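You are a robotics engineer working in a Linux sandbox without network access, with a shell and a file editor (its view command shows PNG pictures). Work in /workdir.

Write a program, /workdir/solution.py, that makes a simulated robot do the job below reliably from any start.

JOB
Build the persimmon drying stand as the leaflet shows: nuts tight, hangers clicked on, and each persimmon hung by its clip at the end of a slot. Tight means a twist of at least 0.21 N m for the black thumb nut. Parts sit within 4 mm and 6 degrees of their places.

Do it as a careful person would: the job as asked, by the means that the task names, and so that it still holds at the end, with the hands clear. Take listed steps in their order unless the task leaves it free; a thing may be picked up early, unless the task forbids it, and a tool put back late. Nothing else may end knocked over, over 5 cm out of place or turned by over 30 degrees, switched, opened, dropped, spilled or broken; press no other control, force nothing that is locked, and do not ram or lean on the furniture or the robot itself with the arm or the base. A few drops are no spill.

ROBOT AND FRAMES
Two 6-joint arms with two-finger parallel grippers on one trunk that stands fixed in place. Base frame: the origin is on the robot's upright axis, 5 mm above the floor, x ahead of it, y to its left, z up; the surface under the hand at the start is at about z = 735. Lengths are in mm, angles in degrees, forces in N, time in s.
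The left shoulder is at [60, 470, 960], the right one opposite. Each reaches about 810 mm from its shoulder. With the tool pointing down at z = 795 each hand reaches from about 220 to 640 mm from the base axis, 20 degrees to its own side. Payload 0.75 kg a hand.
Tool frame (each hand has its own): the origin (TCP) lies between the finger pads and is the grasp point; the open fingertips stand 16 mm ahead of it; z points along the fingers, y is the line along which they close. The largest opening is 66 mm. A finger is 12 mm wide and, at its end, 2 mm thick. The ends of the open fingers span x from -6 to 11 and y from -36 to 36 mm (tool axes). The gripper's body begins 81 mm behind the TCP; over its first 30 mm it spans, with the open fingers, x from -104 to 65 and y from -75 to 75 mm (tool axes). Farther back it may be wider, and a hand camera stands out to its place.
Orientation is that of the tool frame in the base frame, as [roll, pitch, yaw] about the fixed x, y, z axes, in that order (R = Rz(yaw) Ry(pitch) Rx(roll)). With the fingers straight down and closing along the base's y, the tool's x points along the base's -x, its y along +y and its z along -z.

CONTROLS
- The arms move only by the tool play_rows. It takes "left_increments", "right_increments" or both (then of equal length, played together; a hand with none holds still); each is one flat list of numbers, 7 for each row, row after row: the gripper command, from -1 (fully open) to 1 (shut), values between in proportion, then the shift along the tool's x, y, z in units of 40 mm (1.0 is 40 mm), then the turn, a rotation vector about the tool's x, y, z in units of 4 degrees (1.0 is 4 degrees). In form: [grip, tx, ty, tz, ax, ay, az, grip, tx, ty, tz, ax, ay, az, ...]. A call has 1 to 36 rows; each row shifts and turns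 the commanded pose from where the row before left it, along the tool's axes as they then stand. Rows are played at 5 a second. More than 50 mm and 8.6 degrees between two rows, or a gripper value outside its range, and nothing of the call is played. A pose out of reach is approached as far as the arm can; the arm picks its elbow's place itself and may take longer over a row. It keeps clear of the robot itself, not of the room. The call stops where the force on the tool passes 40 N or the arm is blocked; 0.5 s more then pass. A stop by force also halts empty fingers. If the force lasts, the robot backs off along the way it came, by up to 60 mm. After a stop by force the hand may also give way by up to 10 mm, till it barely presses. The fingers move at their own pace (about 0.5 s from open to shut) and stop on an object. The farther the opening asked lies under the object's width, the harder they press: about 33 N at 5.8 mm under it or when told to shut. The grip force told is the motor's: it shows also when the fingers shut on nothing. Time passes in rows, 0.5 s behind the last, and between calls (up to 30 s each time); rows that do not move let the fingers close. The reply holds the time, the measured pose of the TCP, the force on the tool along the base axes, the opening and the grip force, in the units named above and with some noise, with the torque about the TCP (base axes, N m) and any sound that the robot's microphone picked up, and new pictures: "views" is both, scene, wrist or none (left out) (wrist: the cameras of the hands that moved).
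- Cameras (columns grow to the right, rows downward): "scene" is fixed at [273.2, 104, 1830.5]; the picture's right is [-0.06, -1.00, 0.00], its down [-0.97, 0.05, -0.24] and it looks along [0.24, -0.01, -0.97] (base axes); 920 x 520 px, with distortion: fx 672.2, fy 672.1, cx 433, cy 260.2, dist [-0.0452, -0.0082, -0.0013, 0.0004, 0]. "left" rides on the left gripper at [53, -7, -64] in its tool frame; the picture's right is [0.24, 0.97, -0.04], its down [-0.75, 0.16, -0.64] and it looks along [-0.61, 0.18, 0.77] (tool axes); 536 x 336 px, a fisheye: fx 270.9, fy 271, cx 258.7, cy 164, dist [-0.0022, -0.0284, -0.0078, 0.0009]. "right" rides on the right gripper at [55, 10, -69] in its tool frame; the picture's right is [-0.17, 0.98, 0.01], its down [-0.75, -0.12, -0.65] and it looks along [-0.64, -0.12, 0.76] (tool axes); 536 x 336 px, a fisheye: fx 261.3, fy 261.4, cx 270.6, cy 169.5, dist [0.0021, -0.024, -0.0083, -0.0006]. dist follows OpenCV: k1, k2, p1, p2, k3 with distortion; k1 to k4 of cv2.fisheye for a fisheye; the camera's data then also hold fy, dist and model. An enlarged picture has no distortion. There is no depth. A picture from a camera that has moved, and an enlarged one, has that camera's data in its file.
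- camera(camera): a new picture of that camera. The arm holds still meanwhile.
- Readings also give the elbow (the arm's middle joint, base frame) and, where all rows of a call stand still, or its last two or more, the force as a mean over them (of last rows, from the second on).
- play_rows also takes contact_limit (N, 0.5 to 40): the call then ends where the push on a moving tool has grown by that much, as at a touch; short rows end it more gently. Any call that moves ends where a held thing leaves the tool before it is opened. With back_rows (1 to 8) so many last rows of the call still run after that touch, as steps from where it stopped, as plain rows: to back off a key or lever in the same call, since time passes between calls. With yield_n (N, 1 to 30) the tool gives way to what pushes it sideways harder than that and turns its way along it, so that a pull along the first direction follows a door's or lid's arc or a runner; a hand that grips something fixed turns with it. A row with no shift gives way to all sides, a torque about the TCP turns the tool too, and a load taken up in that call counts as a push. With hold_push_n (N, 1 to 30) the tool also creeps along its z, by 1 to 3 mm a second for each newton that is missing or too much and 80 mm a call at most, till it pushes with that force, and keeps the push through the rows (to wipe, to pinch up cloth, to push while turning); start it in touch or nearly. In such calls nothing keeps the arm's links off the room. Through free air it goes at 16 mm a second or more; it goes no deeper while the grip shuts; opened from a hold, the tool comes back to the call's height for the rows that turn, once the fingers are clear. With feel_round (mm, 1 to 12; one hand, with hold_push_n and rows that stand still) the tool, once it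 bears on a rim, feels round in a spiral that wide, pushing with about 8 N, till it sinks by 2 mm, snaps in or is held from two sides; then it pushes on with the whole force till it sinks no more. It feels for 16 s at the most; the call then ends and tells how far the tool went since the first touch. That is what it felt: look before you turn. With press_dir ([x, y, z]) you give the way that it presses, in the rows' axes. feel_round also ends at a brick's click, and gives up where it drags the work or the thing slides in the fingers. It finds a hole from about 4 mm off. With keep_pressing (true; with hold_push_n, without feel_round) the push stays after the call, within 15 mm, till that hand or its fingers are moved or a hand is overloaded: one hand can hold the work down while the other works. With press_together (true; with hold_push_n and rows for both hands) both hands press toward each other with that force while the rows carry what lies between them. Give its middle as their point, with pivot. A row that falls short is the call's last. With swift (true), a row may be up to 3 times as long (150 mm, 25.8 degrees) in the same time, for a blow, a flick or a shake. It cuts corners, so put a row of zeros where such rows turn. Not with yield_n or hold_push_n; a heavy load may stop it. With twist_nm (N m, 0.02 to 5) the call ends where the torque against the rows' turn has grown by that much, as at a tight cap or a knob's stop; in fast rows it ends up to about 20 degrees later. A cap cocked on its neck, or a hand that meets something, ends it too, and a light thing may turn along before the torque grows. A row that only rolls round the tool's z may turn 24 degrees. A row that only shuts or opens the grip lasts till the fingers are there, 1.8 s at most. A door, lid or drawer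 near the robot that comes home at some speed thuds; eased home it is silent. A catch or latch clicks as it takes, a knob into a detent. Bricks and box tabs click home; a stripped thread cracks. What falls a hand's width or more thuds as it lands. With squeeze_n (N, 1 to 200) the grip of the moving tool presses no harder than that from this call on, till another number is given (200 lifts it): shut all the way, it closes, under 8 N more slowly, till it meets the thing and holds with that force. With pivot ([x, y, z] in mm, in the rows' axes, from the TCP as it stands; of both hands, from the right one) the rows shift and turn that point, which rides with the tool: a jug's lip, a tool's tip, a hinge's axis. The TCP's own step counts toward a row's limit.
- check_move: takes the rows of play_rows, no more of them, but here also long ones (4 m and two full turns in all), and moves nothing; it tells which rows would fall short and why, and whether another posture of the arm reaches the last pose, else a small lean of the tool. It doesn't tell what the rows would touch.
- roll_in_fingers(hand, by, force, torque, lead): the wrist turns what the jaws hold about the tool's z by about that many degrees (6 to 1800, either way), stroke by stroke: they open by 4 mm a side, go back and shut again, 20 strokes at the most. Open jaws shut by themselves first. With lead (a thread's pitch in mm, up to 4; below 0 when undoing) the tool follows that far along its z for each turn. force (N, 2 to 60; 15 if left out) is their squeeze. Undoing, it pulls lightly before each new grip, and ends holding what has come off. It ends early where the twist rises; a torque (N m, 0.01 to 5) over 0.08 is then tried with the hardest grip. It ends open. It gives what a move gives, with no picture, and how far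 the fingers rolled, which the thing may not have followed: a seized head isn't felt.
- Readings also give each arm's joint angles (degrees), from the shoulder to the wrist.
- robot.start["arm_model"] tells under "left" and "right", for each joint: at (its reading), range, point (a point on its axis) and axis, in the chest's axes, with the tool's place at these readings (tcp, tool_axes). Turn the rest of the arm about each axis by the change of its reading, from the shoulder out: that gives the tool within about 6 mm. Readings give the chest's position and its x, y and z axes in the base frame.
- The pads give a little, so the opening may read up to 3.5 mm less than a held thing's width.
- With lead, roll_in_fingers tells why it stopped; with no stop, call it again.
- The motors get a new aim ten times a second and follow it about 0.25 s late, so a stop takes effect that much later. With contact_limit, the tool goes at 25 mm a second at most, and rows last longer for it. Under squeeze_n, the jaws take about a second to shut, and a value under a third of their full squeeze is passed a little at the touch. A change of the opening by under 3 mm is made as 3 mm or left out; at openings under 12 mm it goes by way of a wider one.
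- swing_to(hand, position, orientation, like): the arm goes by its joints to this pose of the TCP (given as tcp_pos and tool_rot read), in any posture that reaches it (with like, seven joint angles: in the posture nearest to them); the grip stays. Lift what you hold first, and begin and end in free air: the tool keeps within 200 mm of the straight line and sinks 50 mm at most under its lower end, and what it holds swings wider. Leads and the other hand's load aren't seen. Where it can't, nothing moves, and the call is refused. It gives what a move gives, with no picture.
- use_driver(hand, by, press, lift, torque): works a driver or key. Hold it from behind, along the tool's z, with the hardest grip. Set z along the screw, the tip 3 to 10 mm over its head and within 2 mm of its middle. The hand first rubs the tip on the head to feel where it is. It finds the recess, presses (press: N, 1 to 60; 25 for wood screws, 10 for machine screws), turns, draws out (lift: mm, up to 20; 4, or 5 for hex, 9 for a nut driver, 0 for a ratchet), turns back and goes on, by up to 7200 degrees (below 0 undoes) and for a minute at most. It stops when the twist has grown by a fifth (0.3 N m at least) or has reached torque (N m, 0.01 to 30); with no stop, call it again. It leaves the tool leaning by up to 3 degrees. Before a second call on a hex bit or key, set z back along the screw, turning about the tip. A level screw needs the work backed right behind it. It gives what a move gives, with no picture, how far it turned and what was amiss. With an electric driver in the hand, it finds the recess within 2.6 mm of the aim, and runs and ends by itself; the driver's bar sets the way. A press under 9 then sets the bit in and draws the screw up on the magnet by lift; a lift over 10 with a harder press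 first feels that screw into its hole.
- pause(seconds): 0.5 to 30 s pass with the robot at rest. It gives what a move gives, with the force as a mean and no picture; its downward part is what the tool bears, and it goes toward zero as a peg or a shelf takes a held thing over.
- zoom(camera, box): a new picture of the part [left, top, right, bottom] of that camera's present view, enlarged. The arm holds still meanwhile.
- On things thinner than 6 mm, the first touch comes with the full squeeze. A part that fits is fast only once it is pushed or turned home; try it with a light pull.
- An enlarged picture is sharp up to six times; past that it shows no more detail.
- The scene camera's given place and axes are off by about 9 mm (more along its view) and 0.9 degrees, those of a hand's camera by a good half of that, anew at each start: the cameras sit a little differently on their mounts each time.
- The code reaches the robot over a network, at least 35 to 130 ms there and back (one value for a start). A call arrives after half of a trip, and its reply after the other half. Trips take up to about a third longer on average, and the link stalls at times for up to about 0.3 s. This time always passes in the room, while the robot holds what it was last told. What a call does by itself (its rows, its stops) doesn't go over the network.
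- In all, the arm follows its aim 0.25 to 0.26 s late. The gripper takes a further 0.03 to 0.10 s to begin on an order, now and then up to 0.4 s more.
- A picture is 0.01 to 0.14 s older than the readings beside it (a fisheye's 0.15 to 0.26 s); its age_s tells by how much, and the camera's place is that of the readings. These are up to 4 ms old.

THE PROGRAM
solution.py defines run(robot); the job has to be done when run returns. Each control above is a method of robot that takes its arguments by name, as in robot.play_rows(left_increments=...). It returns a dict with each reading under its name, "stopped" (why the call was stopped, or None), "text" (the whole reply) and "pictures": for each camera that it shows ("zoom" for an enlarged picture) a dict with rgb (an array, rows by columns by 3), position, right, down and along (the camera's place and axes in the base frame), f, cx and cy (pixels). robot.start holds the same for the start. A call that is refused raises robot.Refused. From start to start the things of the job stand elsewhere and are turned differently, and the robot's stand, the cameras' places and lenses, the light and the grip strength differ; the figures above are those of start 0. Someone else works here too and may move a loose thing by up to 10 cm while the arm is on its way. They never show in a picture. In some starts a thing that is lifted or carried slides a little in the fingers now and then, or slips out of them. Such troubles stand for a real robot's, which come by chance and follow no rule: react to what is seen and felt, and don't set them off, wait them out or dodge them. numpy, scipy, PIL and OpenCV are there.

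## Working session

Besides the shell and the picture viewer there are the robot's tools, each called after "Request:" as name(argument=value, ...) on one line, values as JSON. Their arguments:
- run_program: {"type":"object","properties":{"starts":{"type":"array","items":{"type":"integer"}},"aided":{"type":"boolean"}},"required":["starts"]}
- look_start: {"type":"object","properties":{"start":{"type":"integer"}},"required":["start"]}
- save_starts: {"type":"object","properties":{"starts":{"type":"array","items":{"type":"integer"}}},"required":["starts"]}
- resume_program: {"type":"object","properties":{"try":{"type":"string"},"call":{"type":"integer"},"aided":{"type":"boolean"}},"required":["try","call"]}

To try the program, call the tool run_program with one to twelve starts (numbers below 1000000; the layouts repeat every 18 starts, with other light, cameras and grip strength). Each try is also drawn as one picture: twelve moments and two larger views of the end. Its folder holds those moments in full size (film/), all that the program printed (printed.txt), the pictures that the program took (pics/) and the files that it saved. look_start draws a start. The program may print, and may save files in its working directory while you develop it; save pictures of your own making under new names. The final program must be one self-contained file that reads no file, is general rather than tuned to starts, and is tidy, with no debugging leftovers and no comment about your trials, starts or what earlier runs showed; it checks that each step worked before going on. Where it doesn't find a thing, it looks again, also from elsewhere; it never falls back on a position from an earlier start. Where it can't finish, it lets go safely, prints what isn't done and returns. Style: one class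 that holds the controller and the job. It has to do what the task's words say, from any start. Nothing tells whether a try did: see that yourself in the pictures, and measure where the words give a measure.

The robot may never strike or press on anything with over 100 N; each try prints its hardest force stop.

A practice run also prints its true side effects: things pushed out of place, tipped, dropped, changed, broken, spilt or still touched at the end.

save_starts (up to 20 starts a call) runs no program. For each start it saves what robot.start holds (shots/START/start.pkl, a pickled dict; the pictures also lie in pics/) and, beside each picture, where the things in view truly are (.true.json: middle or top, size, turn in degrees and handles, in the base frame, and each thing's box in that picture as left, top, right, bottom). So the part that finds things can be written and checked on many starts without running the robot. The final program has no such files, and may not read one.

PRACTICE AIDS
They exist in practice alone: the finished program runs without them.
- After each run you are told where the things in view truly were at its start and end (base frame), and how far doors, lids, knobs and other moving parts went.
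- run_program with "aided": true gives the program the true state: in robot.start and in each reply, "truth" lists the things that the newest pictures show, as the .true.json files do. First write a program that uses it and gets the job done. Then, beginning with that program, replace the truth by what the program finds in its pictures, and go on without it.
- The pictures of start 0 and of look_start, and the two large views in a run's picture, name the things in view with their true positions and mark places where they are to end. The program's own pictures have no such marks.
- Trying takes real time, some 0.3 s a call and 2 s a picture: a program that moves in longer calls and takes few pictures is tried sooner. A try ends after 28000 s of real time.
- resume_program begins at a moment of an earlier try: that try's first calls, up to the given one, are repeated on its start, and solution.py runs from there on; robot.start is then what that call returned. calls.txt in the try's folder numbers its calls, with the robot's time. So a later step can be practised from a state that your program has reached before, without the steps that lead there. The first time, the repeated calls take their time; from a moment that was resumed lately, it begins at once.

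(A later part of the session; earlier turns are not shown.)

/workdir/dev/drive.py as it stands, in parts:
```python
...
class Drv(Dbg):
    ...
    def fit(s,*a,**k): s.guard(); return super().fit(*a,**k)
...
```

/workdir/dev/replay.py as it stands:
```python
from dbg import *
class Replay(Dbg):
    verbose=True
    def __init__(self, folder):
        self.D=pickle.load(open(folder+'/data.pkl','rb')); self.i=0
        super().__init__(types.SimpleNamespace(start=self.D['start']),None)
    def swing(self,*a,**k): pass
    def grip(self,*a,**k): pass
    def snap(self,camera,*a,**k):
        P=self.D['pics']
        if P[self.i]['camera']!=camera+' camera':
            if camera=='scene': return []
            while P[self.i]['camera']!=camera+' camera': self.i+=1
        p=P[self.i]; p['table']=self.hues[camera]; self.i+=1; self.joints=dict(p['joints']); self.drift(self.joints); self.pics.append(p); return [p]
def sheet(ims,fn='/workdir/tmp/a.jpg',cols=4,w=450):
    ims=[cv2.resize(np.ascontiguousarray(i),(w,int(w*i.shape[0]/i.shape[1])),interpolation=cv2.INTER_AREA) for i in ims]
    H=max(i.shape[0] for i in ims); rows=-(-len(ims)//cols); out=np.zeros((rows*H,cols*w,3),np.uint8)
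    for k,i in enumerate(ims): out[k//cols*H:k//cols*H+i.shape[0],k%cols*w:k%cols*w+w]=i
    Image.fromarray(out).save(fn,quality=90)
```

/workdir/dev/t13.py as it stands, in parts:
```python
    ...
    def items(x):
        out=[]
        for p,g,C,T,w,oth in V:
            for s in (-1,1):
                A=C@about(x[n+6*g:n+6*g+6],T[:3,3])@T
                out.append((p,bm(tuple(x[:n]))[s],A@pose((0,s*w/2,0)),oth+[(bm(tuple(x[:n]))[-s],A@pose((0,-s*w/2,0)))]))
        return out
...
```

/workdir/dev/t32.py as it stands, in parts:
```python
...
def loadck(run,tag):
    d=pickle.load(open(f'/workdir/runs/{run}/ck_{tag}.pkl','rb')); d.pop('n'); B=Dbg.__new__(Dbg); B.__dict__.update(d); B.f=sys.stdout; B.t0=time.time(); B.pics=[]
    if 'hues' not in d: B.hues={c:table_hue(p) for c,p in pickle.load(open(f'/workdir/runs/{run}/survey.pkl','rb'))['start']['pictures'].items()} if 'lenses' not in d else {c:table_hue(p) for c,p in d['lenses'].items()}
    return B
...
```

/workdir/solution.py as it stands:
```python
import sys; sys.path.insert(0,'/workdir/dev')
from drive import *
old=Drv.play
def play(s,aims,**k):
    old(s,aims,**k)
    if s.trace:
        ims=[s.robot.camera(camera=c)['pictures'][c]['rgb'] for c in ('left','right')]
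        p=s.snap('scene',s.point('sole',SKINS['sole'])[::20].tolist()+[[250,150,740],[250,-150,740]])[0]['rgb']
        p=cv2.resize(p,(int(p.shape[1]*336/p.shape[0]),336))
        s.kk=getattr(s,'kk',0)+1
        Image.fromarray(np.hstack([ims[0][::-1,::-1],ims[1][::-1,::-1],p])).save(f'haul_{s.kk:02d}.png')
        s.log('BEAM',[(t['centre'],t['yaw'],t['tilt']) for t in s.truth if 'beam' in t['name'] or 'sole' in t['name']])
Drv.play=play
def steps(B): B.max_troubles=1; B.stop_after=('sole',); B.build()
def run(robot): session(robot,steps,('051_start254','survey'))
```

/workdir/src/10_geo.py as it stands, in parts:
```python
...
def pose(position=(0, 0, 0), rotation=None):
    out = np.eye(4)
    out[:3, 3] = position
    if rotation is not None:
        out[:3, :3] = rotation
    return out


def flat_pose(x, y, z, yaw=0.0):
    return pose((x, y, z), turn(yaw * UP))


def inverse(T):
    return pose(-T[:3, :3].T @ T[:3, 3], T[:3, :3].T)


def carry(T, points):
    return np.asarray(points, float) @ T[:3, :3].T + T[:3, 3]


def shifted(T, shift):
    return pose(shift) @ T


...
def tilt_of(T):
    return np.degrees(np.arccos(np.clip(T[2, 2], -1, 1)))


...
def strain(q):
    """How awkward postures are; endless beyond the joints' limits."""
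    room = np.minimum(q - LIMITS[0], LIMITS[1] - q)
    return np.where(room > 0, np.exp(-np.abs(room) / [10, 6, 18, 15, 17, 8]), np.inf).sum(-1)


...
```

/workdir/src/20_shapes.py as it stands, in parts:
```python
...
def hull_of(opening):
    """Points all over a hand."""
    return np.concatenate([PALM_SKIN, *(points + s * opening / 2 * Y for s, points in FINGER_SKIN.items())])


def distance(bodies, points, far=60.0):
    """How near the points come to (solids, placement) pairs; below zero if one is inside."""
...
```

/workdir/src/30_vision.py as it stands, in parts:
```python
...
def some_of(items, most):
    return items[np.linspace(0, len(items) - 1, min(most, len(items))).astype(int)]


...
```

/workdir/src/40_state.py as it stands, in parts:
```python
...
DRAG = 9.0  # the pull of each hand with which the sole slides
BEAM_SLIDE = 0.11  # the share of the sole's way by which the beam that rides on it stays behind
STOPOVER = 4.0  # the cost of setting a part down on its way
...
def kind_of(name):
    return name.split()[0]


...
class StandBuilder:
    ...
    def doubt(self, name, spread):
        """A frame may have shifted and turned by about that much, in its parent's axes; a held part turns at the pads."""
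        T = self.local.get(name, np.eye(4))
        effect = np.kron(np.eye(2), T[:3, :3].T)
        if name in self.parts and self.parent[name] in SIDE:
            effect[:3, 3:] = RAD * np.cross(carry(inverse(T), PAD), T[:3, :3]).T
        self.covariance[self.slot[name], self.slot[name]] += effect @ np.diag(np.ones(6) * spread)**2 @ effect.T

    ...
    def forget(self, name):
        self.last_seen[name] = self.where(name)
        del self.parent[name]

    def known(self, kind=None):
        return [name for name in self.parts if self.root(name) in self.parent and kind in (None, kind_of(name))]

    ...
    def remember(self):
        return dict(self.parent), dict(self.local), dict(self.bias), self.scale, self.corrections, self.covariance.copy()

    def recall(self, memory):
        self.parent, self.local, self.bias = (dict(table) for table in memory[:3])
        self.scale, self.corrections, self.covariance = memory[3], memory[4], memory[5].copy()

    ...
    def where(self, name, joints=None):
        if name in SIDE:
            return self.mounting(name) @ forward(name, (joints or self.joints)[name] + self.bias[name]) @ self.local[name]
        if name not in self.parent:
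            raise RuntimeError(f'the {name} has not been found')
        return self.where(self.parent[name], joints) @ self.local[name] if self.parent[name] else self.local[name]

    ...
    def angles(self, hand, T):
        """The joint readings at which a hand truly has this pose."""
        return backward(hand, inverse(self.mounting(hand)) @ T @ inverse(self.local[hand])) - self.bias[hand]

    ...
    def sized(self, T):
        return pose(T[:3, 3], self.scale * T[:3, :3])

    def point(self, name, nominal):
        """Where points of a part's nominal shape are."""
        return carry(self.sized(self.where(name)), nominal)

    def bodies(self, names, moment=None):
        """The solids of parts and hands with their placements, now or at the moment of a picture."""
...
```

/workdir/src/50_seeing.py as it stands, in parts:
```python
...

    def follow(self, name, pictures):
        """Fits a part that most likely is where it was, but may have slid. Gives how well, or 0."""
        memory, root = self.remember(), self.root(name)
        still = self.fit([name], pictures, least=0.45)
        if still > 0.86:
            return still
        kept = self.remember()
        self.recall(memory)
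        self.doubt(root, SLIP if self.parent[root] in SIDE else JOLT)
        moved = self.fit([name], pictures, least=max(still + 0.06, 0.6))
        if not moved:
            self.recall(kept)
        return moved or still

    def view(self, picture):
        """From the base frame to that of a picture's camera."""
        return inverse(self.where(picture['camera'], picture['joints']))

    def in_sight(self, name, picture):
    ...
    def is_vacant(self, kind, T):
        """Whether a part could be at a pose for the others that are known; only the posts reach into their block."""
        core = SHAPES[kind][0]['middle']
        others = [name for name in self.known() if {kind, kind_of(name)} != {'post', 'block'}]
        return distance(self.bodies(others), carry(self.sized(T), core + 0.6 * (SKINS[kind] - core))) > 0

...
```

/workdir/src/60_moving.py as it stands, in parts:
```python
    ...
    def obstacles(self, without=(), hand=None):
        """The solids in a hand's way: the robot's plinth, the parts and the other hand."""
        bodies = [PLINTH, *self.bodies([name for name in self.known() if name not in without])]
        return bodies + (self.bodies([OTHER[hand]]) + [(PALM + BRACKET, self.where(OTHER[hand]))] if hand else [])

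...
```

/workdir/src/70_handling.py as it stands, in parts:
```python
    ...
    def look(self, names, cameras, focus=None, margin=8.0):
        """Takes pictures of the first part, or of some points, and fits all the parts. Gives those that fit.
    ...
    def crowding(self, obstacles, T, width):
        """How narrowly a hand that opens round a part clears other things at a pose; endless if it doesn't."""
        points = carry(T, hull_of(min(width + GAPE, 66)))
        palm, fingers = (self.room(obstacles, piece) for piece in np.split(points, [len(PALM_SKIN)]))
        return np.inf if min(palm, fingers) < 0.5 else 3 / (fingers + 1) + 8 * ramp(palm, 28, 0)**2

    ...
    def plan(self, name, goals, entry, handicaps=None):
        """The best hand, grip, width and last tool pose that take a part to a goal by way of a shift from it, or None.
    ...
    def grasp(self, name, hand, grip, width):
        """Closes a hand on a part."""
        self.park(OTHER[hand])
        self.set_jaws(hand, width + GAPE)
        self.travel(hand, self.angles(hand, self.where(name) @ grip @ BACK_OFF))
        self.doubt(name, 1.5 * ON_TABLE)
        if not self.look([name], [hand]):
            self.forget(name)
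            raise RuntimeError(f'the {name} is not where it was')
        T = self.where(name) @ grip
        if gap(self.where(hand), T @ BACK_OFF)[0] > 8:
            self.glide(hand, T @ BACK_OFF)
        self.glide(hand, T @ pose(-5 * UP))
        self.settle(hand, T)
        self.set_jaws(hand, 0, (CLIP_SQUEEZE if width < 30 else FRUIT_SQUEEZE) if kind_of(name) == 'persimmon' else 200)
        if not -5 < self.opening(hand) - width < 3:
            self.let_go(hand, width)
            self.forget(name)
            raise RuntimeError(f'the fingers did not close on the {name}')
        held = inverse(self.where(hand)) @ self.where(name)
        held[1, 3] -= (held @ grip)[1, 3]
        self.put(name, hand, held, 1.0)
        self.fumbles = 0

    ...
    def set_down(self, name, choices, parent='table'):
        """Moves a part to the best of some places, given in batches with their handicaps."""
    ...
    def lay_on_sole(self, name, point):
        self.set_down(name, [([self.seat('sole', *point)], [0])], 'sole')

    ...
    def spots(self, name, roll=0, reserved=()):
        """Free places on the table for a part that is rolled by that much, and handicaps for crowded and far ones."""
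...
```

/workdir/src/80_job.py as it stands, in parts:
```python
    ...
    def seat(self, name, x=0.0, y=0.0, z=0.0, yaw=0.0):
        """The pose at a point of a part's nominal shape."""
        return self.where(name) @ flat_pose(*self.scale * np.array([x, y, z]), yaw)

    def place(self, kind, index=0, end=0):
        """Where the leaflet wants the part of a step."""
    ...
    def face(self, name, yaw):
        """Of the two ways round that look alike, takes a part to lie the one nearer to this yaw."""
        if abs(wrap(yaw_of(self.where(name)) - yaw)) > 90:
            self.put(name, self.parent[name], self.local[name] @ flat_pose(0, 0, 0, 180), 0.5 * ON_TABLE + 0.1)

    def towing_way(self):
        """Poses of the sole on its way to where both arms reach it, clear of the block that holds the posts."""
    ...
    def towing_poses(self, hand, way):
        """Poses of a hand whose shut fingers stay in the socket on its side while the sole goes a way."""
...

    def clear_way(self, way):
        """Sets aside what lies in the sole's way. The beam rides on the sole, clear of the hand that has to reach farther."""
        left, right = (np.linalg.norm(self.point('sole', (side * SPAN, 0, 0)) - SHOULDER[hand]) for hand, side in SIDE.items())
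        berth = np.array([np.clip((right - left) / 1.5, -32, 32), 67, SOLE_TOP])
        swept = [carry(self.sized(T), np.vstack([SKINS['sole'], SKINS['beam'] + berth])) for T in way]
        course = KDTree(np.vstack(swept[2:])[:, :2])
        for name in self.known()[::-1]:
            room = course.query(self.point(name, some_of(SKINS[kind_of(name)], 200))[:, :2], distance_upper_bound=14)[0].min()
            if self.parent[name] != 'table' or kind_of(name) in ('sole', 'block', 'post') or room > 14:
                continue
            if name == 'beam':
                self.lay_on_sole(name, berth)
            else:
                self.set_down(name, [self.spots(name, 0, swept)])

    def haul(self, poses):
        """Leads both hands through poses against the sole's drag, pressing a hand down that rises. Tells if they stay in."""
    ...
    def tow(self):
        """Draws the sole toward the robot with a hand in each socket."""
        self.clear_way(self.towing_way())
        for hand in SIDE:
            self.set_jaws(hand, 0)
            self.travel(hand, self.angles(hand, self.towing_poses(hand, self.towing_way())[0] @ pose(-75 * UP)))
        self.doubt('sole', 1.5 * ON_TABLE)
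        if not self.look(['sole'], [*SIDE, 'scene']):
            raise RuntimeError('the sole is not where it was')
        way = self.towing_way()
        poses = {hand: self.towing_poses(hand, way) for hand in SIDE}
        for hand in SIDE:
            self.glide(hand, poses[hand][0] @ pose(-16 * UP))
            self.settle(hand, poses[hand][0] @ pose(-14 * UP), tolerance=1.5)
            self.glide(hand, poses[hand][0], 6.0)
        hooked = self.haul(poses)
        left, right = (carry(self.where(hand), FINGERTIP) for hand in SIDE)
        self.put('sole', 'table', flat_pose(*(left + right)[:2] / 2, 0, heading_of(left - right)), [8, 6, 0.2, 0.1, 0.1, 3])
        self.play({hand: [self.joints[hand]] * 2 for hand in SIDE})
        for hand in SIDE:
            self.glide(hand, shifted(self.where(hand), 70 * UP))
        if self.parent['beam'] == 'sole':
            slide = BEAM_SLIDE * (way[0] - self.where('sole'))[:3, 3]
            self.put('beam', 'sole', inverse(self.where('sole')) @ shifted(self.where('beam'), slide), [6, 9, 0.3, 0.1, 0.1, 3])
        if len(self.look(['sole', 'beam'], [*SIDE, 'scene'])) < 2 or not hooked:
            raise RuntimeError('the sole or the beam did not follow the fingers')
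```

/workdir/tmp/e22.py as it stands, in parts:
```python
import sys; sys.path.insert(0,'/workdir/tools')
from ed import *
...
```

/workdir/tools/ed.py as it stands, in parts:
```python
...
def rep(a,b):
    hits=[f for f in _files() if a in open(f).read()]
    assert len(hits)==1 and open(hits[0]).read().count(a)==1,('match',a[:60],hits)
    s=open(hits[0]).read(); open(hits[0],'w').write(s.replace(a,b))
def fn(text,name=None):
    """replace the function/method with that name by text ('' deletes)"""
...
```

```bash
cd /workdir; n=$(grep -n "TOW" runs/051_start32/log.txt | head -1 | cut -d: -f1); sed -n "$((n-4)),$((n+60))p" runs/051_start32/log.txt | grep -v -E "CK|refreshed|REPLY" | cut -c1-150; cat dev/t76.py
```

```text
sole@64l,65r,66s:0.74 sole@64l,65r,66s:0.00 [ 455   336] look sole d[-2.1 4.6 0.0]2.4 e[-0.5 6.0 -1.8 0.9 0.3]
[ 472   351] settle 1 [-0.8 0.0 -2.9] [-0.8 -0.0 -0.6] 0.26
[ 478   359] settle 4 [1.3 1.5 0.0] [0.1 0.8 0.9] 0.87
[ 480   361] SWING right [-0.2 -0.2 -1.0 0.2 1.1 -0.4] 4
[ 480   361] TOW left 5.9 top 768.62
[ 480   361] TOW right 42.24 top 768.62
[ 481   362]     l [497.3 307.3 757.4] lag [-0.69 0.61 -0.40 -0.39 0.63 0.11] F [5 2 6] o 0.0 
[ 481   362]     r [562.8 33.7 768.8] lag [1.80 1.66 2.15 0.37 -0.56 1.75] F [6 -3 24] o 0.0 
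[ 482   363]     l [497.2 307.4 757.3] lag [-0.01 0.01 -0.04 -0.00 0.03 -0.01] F [6 -1 5] o 0.0 
[ 482   363]     r [562.6 34.2 768.9] lag [-0.03 -0.02 0.04 -0.04 0.04 0.28] F [-3 -4 10] o 0.0 
[ 485   366]     l [498.2 307.2 828.0] lag [-0.13 -2.54 -0.58 0.13 0.10 -0.31] F [2 -1 -4] o 0.0 
[ 487   369]     r [561.7 35.3 843.4] lag [-0.01 -3.20 -0.72 0.45 0.14 -0.49] F [4 5 -5] o 0.0 
sole@67l,68r,69s:0.85 sole@67l,68r,69s:0.00 beam@67l,68r,69s:0.00 beam@67l,68r,69s:0.00 [ 490   369] look sole d[-2.6 -2.0 -0.1]2.0 e[-0.5 5.5 -1.4 0.
[ 490   369] TROUBLE lay_out the sole or the beam did not follow the fingers
[ 494   378] SWING right [0.1 -0.7 1.0 -0.3 -0.0 0.3] 4
sole@77l,78r,79s:0.79 sole@77l,78r,79s:0.00 [ 536   418] look sole d[0.1 0.1 -0.0]0.0 e[-0.4 5.8 -1.6 0.4 0.2]
[ 555   434] settle 2 [-1.1 -0.8 -1.7] [0.7 -0.0 0.4] 0.36
[ 559   440] settle 1 [1.8 1.1 -0.4] [0.3 -0.3 0.4] 0.41
[ 561   442] TOW left 6.02 top 768.84
[ 561   442] TOW right 43.02 top 768.84
[ 563   443]     l [495.0 306.4 756.7] lag [-0.50 -1.73 0.39 -0.23 0.55 0.03] F [13 -2 -2] o 0.0 
[ 563   443]     r [560.9 34.6 769.6] lag [1.77 2.39 0.85 0.27 0.23 1.68] F [9 1 23] o 0.0 
[ 564   444]     l [494.8 306.9 756.2] lag [-0.04 0.00 -0.12 -0.02 0.12 -0.13] F [-1 -1 5] o 0.0 
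[ 564   444]     r [560.7 35.3 770.1] lag [-0.04 0.00 0.04 -0.03 0.07 0.19] F [0 4 8] o 0.0 
[ 566   447]     l [495.7 306.8 823.9] lag [-0.15 -2.83 -0.45 0.10 0.21 0.07] F [-1 1 -5] o 0.0 
[ 567   450]     r [560.7 35.7 842.4] lag [0.10 -3.45 -0.26 -0.06 -0.27 -0.14] F [3 3 -5] o 0.0 
sole@80l,81r,82s:0.86 beam@80l,81r,82s:0.00 beam@80l,81r,82s:0.00 [ 570   450] look sole d[-1.8 -1.2 -0.1]1.6 e[-0.9 6.3 -1.4 0.0 0.1]
[ 570   450] TROUBLE lay_out the sole or the beam did not follow the fingers
[ 618   500] SWING right [-0.0 -0.1 0.7 -0.7 -0.1 1.1] 50
sole@90l,91r,92s:0.79 sole@90l,91r,92s:0.00 [ 621   500] look sole d[0.1 0.1 -0.0]0.0 e[-0.9 6.4 -1.6 0.0 0.2]
[ 646   516] settle 1 [-1.5 -0.5 -1.1] [0.9 -0.3 1.1] 0.41
[ 649   521] settle 0 [1.0 0.9 -0.4] [1.0 0.9 -0.4] 0.29
[ 651   524] TOW left 6.09 top 768.84
[ 651   524] TOW right 43.13 top 768.84
[ 652   524]     l [491.0 307.8 757.5] lag [-0.54 -1.36 0.01 -0.47 0.59 -0.11] F [14 -4 1] o 0.0 
[ 652   524]     r [561.9 36.5 771.1] lag [1.58 2.40 1.13 1.34 0.09 0.58] F [12 4 23] o 0.0 
[ 654   525]     l [490.7 308.1 757.2] lag [-0.07 -0.04 0.01 0.11 -0.06 -0.12] F [0 -0 5] o 0.0 
[ 654   525]     r [561.0 36.7 771.4] lag [-0.07 0.32 -0.79 0.73 0.71 -0.61] F [8 12 8] o 0.0 
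[ 656   528]     l [488.6 309.0 824.2] lag [-0.11 -2.34 -1.23 0.10 0.49 -0.02] F [-2 2 -6] o 0.0 
[ 658   531]     r [558.0 36.4 843.7] lag [-0.04 -2.74 -1.77 0.29 0.48 -0.80] F [0 -1 -5] o 0.0 
[ 658   531] SWING right [0.1 -0.9 1.3 -0.2 -0.4 0.8] 4
sole@93l,94r,95s:0.87 beam@93l,94r,95s:0.59 beam@93l,94r,95s:0.00 [ 661   531] look sole d[-2.5 -2.3 -0.1]1.9 e[-1.1 5.9 -1.5 0.8 0.1] beam d[-1.9 -1.
[ 661   531] TROUBLE lay_out the sole or the beam did not follow the fingers
[ 708   581] SWING right [-0.3 0.4 -0.2 1.0 -0.0 -1.1] 31
sole@103l,104r,105s:0.78 sole@103l,104r,105s:0.00 [ 711   581] look sole d[0.0 0.3 -0.0]0.0 e[-1.1 6.1 -1.9 0.8 0.1]
[ 730   597] settle 1 [-0.5 0.8 -3.0] [-0.6 0.2 -0.2] 0.19
[ 734   602] SWING right [-0.2 -2.3 -1.0 -0.1 -0.1 -2.3] 4
[ 736   604] TROUBLE lay_out the arm was stopped: stopped in row 1 (right hand): the force on the tool passed its limit at 40 N (the readings are from
[ 753   622] FIND beam
[ 780   639] FOUND beam [474.8 104.5 768.6] 0.11 [-0.2 5.5 -2.1 0.3 0.1]
[ 782   639] FIND post 2
[ 808   670] FOUND post 2 [565.5 -40.9 768.7] 0.02 [0.5 7.1 -2.5 1.0 0.0]
[ 811   670] GRASP beam left lean 5 w 28.84 [475 105 769]
beam@117l:0.87 [ 827   696] look beam d[0.1 0.0 -0.0]0.0 e[-0.1 5.6 -2.1 0.4 0.1]
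[ 829   700] settle 2 [-0.5 0.7 -6.2] [-0.4 -0.2 0.7] 0.2
beam@118l:0.88 [ 832   705] look beam d[-0.3 0.0 0.4]0.3 e[0.1 5.2 -2.7 0.4 0.7]
"""t76.py run:id ... : overlays of logged looks before the fit"""
from t32 import *
ims=[]
for a in sys.argv[1:]:
    run,i=a.split(':'); C=loadck(run,'survey'); mem,n,P=pickle.load(open(f'/workdir/runs/{run}/lk_{int(i):03d}.pkl','rb')); C.recall(mem)
    ims+=[C.overlay(p,['sole','beam','block']) for p in P]
sheet(ims,cols=3,w=430)
```

```bash
cd /workdir; cat dev/t32.py | head -30; cd dev; python t76.py 051_start32:64 051_start32:67
```

```text
from drive import *
from replay import sheet
def loadck(run,tag):
    d=pickle.load(open(f'/workdir/runs/{run}/ck_{tag}.pkl','rb')); d.pop('n'); B=Dbg.__new__(Dbg); B.__dict__.update(d); B.f=sys.stdout; B.t0=time.time(); B.pics=[]
    if 'hues' not in d: B.hues={c:table_hue(p) for c,p in pickle.load(open(f'/workdir/runs/{run}/survey.pkl','rb'))['start']['pictures'].items()} if 'lenses' not in d else {c:table_hue(p) for c,p in d['lenses'].items()}
    return B
def hued(B,P):
    for p in P: p['table']=B.hues[p['camera'].split()[0]]
if __name__=='__main__':
    B=loadck('034_start2','end'); ims=[]
    for f in sorted(glob.glob('/workdir/runs/034_start2/se_*.pkl')):
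        mem,names,P,a=pickle.load(open(f,'rb')); B.recall(mem); print(f[-10:],a[0].ravel(),[p['camera'][0] for p in P])
        for p in P[:2]:
            if p['camera'][0]=='s' and len(ims)>2: continue
            im=p['rgb'].copy(); s=PLINTH[0][0]
            for e in s['edges']:
                Q=carry(B.view(p),np.linspace(*np.maximum(s['corners'][e],[-1e3,-1e3,B.where('table')[2,3]]),60)); Q=Q[Q[:,2]>5]
                if len(Q)>1: cv2.polylines(im,[np.round(project(p,Q)).astype(np.int32)],False,(255,255,0),2)
            ims.append(im)
    sheet(ims[:12],w=380)
```

View /workdir/tmp/a.jpg

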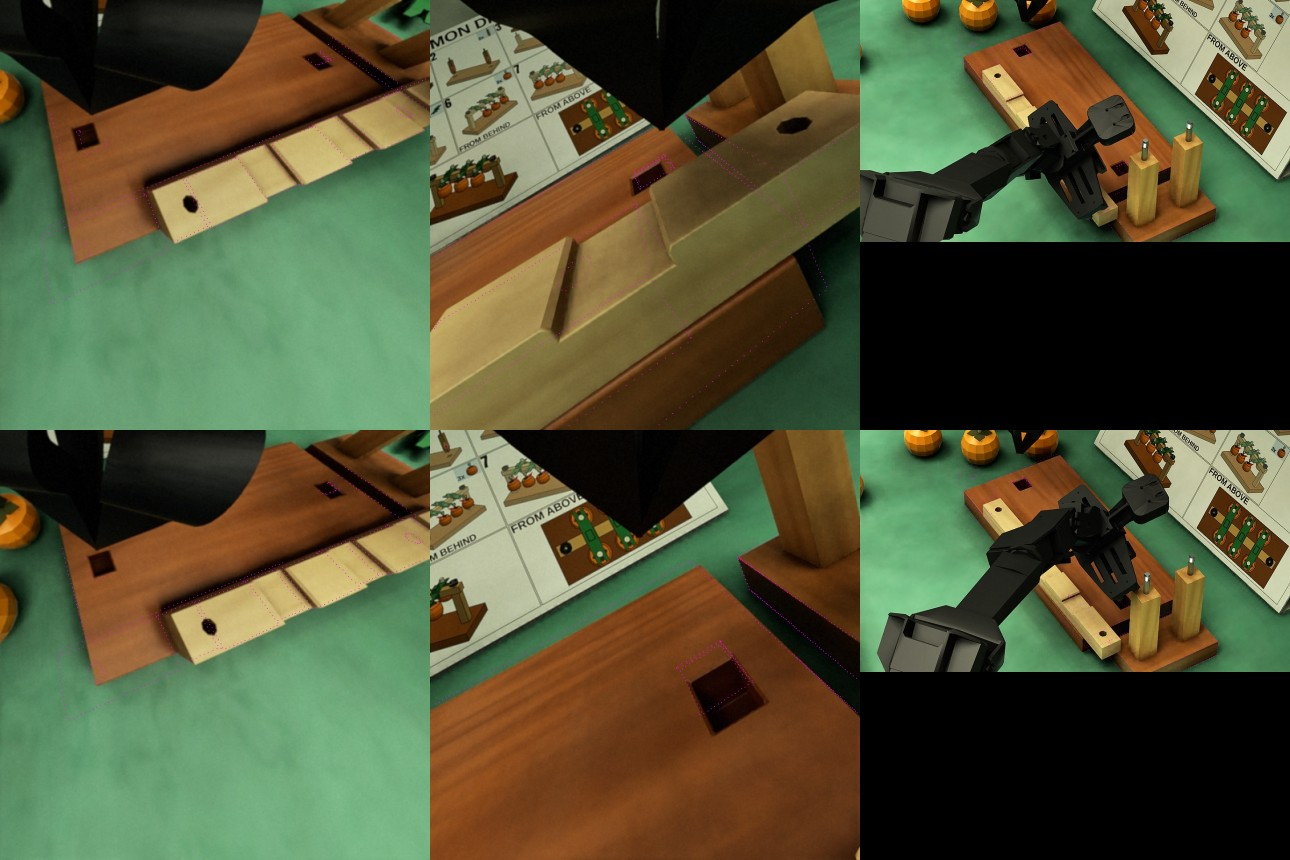

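```bash
cd /workdir; n=$(grep -n "TOW" runs/051_start32/log.txt | head -1 | cut -d: -f1); sed -n "$((n-16)),$((n-4))p" runs/051_start32/log.txt | cut -c1-220; cd dev; ls ../runs/051_start32/lk_0[56]*; python t76.py 051_start32:61 051_start32:64
```

```text
[ 369   264] settle 2 [0.3 1.0 -6.3] [0.5 -0.7 0.5] 0.28
persimmon 3@53l:0.86 [ 373   270] look persimmon 3 d[-0.5 -0.5 0.7]0.4 e[-2.7 4.6 -1.8 0.0 -0.3]
persimmon 3@54l:0.81 persimmon 3@54l:0.00 [ 377   273] look persimmon 3 d[0.0 -0.0 0.3]0.2 e[-2.4 5.3 -2.0 0.0 0.4]
[ 379   277] settle 2 [0.7 0.0 -4.7] [-0.2 -0.7 0.2] 0.11
persimmon 3@55l,56r,57s:0.80 persimmon 3@55l,56r,57s:0.00 [ 384   282] look persimmon 3 d[0.0 -0.9 0.2]0.4 e[-2.5 4.2 -0.9 0.0 0.4]
[ 384   282] GRASP beam left lean 0 w 28.84 [401 116 742]
beam@58l:0.00 beam@58l:0.82 [ 388   288] look beam d[-9.1 1.3 0.0]0.3 e[-20.2 91.5 -1.9 0.2 0.3]
[ 390   294] settle 2 [0.7 -0.8 -3.9] [-0.3 0.2 0.4] 0.32
beam@59l:0.69 beam@59l:0.00 [ 394   298] look beam d[-1.4 -0.0 -0.3]0.8 e[-20.3 90.5 -1.5 0.5 0.1]
beam@60l:0.68 beam@60l:0.00 [ 399   302] look beam d[-0.5 -0.1 -0.0]0.4 e[-17.3 91.7 -0.6 -0.0 0.6]
[ 403   306] settle 1 [0.6 0.1 -4.5] [0.1 -0.2 -0.6] 0.11
beam@61l,62r,63s:0.65 beam@61l,62r,63s:0.00 [ 408   310] look beam d[-3.2 -0.8 -0.9]1.9 e[-14.9 79.9 -1.4 0.5 0.7]
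sole@64l,65r,66s:0.74 sole@64l,65r,66s:0.00 [ 455   336] look sole d[-2.1 4.6 0.0]2.4 e[-0.5 6.0 -1.8 0.9 0.3]
../runs/051_start32/lk_052.pkl
../runs/051_start32/lk_053.pkl
../runs/051_start32/lk_054.pkl
../runs/051_start32/lk_055.pkl
../runs/051_start32/lk_058.pkl
../runs/051_start32/lk_059.pkl
../runs/051_start32/lk_060.pkl
../runs/051_start32/lk_061.pkl
../runs/051_start32/lk_064.pkl
../runs/051_start32/lk_067.pkl
```

```bash
cd /workdir; cp -r src src_bak4; cat tools/ed.py; cat > tmp/e23.py <<'E'
import sys; sys.path.insert(0,'/workdir/tools')
from ed import *
fn('''    def follow(self, name, pictures):
        """Fits a part that most likely is where it was, but may have slid; a long one far along itself. Gives how well, or 0."""
        memory, root = self.remember(), self.root(name)
        free = self.parent[name] == 'table' and name not in self.fitted.values() and np.ptp(SKINS[kind_of(name)][:, 0]) > 100
        best = self.fit([name], pictures, least=0.45)
        for slide in (0, -33, 33, -66, 66, -99, 99) if free else (0,):
            if best > 0.86:
                break
            kept = self.remember()
            self.recall(memory)
            self.local[name] = self.local[name] @ pose(slide * X)
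            self.doubt(root, SLIP if self.parent[root] in SIDE else JOLT)
            if quality := self.fit([name], pictures, least=max(best + 0.06, 0.6)):
                best = quality
            else:
                self.recall(kept)
        return best
''')
rep("if not self.look([name], [hand]):","if not self.look([name], [hand, 'scene'] if name == 'beam' else [hand]):")
fn('''    def clear_way(self, way):
        """Sets aside what lies in the sole's way. The beam rides on the sole, aslant between the sockets."""
        left, right = (np.linalg.norm(self.point('sole', (side * SPAN, 0, 0)) - SHOULDER[hand]) for hand, side in SIDE.items())
        side = 1 if left < right else -1
        berth = (20 * side, 40, SOLE_TOP, 40 * side)
        swept = [carry(self.sized(T), np.vstack([SKINS['sole'], carry(flat_pose(*berth), SKINS['beam'])])) for T in way]
        course = KDTree(np.vstack(swept[2:])[:, :2])
        for name in self.known()[::-1]:
            room = course.query(self.point(name, some_of(SKINS[kind_of(name)], 200))[:, :2], distance_upper_bound=14)[0].min()
            if self.parent[name] != 'table' or kind_of(name) in ('sole', 'block', 'post') or room > 14:
                continue
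            if name == 'beam':
                self.lay_on_sole(name, berth)
            else:
                self.set_down(name, [self.spots(name, 0, swept)])
''')
rep("BEAM_SLIDE = 0.11","BEAM_SLIDE = 0.14")
E
python tmp/e23.py; cat > dev/t77.py <<'E'
"""offline check of the berth on all logged surveys"""
from t32 import *
from multiprocessing import Pool
def lean(T): return round(180-tilt_of(T))
def one(run):
  try:
    out=f'{run} L{int(run.split("start")[1])%18} '
    for mode in sys.argv[1:]:
        B=loadck(run,'survey'); B.setbacks=0; B.face('sole',90); way=B.towing_way()
        left, right = (np.linalg.norm(B.point('sole', (side * SPAN, 0, 0)) - SHOULDER[hand]) for hand, side in SIDE.items())
        s=1 if left<right else -1
        if mode=='old': berth=(np.clip((right-left)/1.5,-32,32),67,SOLE_TOP,0)
        else: x,y,a=map(float,mode.split(',')); berth=(x*s,y,SOLE_TOP,a*s)
        swept=[carry(B.sized(T), np.vstack([SKINS['sole'], carry(flat_pose(*berth), SKINS['beam'])])) for T in way]
        course=KDTree(np.vstack(swept[2:])[:, :2]); n=0
        for name in B.known():
            if kind_of(name) in('nut','hanger','persimmon') and course.query(B.point(name,SKINS[kind_of(name)])[:,:2])[0].min()<14: B.forget(name); n+=1
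        p=B.plan('beam',[B.seat('sole',*berth)],LIFT,np.zeros(1))
        out+=f'|| n{n} lay '+(f'{p[0][0]}{lean(p[3])} s{strain(B.angles(p[0],p[3])):.1f}' if p else 'NONE')
        B.put('beam','sole',inverse(B.where('sole'))@B.seat('sole',*berth))
        for h in SIDE:
            P=B.towing_poses(h,way); out+=f' {h[0]}{lean(P[0])}/{B.room(B.obstacles(["sole"]),carry(P[0],hull_of(0))):.0f}'
        B.put('sole','table',inverse(B.where('table'))@way[-1]); B.put('beam','sole',inverse(B.where('sole'))@shifted(B.where('beam'),0.14*(way[0]-way[-1])[:3,3]))
        B.fitted['sole',]='sole'; posts=B.known('post')
        for side in(-1,1):
            g=B.place('post',side); ps=[(B.plan(nm,g,41*UP),nm) for nm in posts]; ok=[q for q in ps if q[0]]
            nm=(ok or ps)[0][1]
            out+=f' P'+(f'{ok[0][0][0][0]}{B.crowding(B.obstacles([nm]),ok[0][0][3],26):.1f}' if ok else '-'); posts.remove(nm)
            B.put(nm,'sole',inverse(B.where('sole'))@g); B.fitted['post',side]=nm
        p=B.plan('beam',B.place('beam'),53*UP)
        out+=' B'+(f'{p[0][0]}{lean(p[3])} room {B.room(B.obstacles(["beam","sole"]),carry(B.where("beam")@p[1],hull_of(44))):.0f}' if p else 'NONE')+' '
    return out
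  except Exception: return run+traceback.format_exc(limit=-1)
if __name__=='__main__':
    runs={}
    for f in sorted(glob.glob('/workdir/runs/0[345]*/ck_survey.pkl')): r=f.split('/')[-2]; runs[int(r.split('start')[1])%18]=r
    for o in Pool(6).map(one,[runs[k] for k in sorted(runs)]): print(o)
E
cd dev; nproc; time python t77.py old 20,40,40
```

```text
"""Tiny editing helpers for src/*.py"""
import glob,re
def _files(): return sorted(glob.glob('/workdir/src/*.py'))
def rep(a,b):
    hits=[f for f in _files() if a in open(f).read()]
    assert len(hits)==1 and open(hits[0]).read().count(a)==1,('match',a[:60],hits)
    s=open(hits[0]).read(); open(hits[0],'w').write(s.replace(a,b))
def fn(text,name=None):
    """replace the function/method with that name by text ('' deletes)"""
    text=text.strip('\n'); name=name or re.search(r'def (\w+)',text).group(1); n=0
    for f in _files():
        L=open(f).read().split('\n')
        for i,l in enumerate(L):
            m=re.match(r'( {0,4})def %s\('%name,l)
            if m:
                ind=len(m.group(1)); j=i+1
                while j<len(L) and (not L[j].strip() or len(L[j])-len(L[j].lstrip())>ind): j+=1
                if text:
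                    while not L[j-1].strip(): j-=1
                L[i:j]=text.split('\n') if text else ([] if j<len(L) else ['']); open(f,'w').write('\n'.join(L)); n+=1; break
    assert n==1,(name,n)
2
051_start234 L0 || n4 lay l10 s0.2 l1/15 r16/13 Pr0.1 Pr0.1 Br20 room 26 || n3 lay l15 s0.2 l1/15 r16/13 Pr0.1 Pr0.1 Br15 room 30 
051_start253 L1 || n2 lay l25 s0.4 l14/11 r21/10 Pr0.1 Pr0.1 Br20 room 30 || n2 lay l25 s0.4 l14/14 r21/10 Pr0.1 Pr0.1 Br15 room 30 
051_start254 L2 || n1 lay l15 s0.3 l11/12 r25/13 Pr0.1 Pr0.1 Br30 room 30 || n1 lay l15 s0.3 l11/12 r25/13 Pr0.1 Pr0.1 Br15 room 30 
051_start219 L3 || n2 lay r15 s0.3 l44/10 r3/12 Pr0.1 Pr0.1 Bl25 room 25 || n2 lay r20 s0.4 l44/14 r3/13 Pr0.1 Pr0.1 Bl15 room 30 
051_start256 L4 || n2 lay r25 s0.3 l17/11 r13/12 Pr1.3 Pr0.1 Bl20 room 29 || n2 lay r20 s0.3 l17/11 r13/11 Pr1.3 Pr0.1 Bl15 room 30 
050_start257 L5 || n3 lay r20 s0.3 l14/15 r6/13 Pr0.1 Pr0.1 Bl20 room 30 || n3 lay r20 s0.4 l14/15 r6/15 Pr0.1 Pr0.1 Bl20 room 30 
050_start240 L6 || n1 lay l15 s0.2 l0/12 r19/11 Pr0.1 Pr0.1 Br25 room 26 || n1 lay l15 s0.2 l0/12 r19/11 Pr0.1 Pr0.1 Br15 room 29 
050_start223 L7 || n4 lay r25 s0.4 l17/13 r9/15 Pr0.1 Pr0.1 Bl20 room 27 || n3 lay r25 s0.4 l17/14 r9/12 Pr0.1 Pr0.1 Bl15 room 30 
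051_start242 L8 || n2 lay l20 s0.3 l8/14 r39/7 Pr0.1 Pr0.1 Br25 room 29 || n2 lay l20 s0.5 l8/14 r39/13 Pr0.1 Pr0.1 Br20 room 30 
051_start243 L9 || n2 lay l20 s0.4 l10/15 r23/9 Pr0.1 Pr0.8 Bl10 room 30 || n2 lay l25 s0.4 l10/15 r37/15 Pr0.1 Pr0.8 Bl5 room 30 
043_start118Traceback (most recent call last):
  File "core.py", line 1284, in dislike
    return 0.4 * min(self.setbacks, 3) * (3 - (tools[..., :3, :3] * self.whim).sum((-2, -1)))
                                                                    ^^^^^^^^^
AttributeError: 'Dbg' object has no attribute 'whim'

050_start209 L11 || n4 lay r20 s0.2 l26/15 r5/15 Pr0.1 Pr0.1 Bl25 room 30 || n4 lay r20 s0.3 l26/15 r5/15 Pr0.1 Pr0.1 Bl20 room 30 
050_start246 L12 || n0 lay l20 s0.6 l15/12 r32/3 Pr0.1 Pr0.1 Bl5 room 24 || n0 lay l25 s0.5 l15/11 r40/14 Pr0.1 Pr0.1 Bl5 room 30 
050_start247 L13 || n1 lay l20 s0.3 l2/13 r25/8 Pr0.1 Pr0.1 Bl10 room 26 || n1 lay l20 s0.3 l2/14 r31/15 Pr0.1 Pr0.1 Bl5 room 25 
051_start32 L14 || n4 lay l0 s0.1 l6/14 r42/-2 Pr0.1 Pr0.1 Bl15 room 29 || n3 lay l5 s0.1 l6/14 r47/9 Pr0.1 Pr0.1 Bl10 room 29 
038_start15Traceback (most recent call last):
  File "core.py", line 1284, in dislike
    return 0.4 * min(self.setbacks, 3) * (3 - (tools[..., :3, :3] * self.whim).sum((-2, -1)))
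                                                                    ^^^^^^^^^
AttributeError: 'Dbg' object has no attribute 'whim'

050_start250 L16 || n2 lay r20 s0.6 l15/13 r9/14 Pr0.1 Pr0.1 Bl20 room 30 || n2 lay r25 s0.4 l15/14 r9/14 Pr0.1 Pr0.1 Bl20 room 30 
038_start17Traceback (most recent call last):
  File "core.py", line 1284, in dislike
    return 0.4 * min(self.setbacks, 3) * (3 - (tools[..., :3, :3] * self.whim).sum((-2, -1)))
                                                                    ^^^^^^^^^
AttributeError: 'Dbg' object has no attribute 'whim'

real	2m47.752s
user	5m28.290s
sys	0m0.208s
```

```bash
cd /workdir; cat > tmp/e24.py <<'E'
import sys; sys.path.insert(0,'/workdir/tools')
from ed import *
rep("""        if not self.look(['sole'], [*SIDE, 'scene']):
            raise RuntimeError('the sole is not where it was')""","""        if len(self.look(['sole', 'beam'], [*SIDE, 'scene'])) < 2:
            raise RuntimeError('the sole or the beam is not where it was')""")
rep("return distance(self.bodies(others), carry(","return distance([PLINTH, *self.bodies(others)], carry(")
E
python tmp/e24.py; cp dev/wrap_plain.py solution.py; cat solution.py
```

```text
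import sys; sys.path.insert(0,'/workdir/dev')
from drive import *
def steps(B): B.max_troubles=12; B.build()
def run(robot): session(robot,steps)
```

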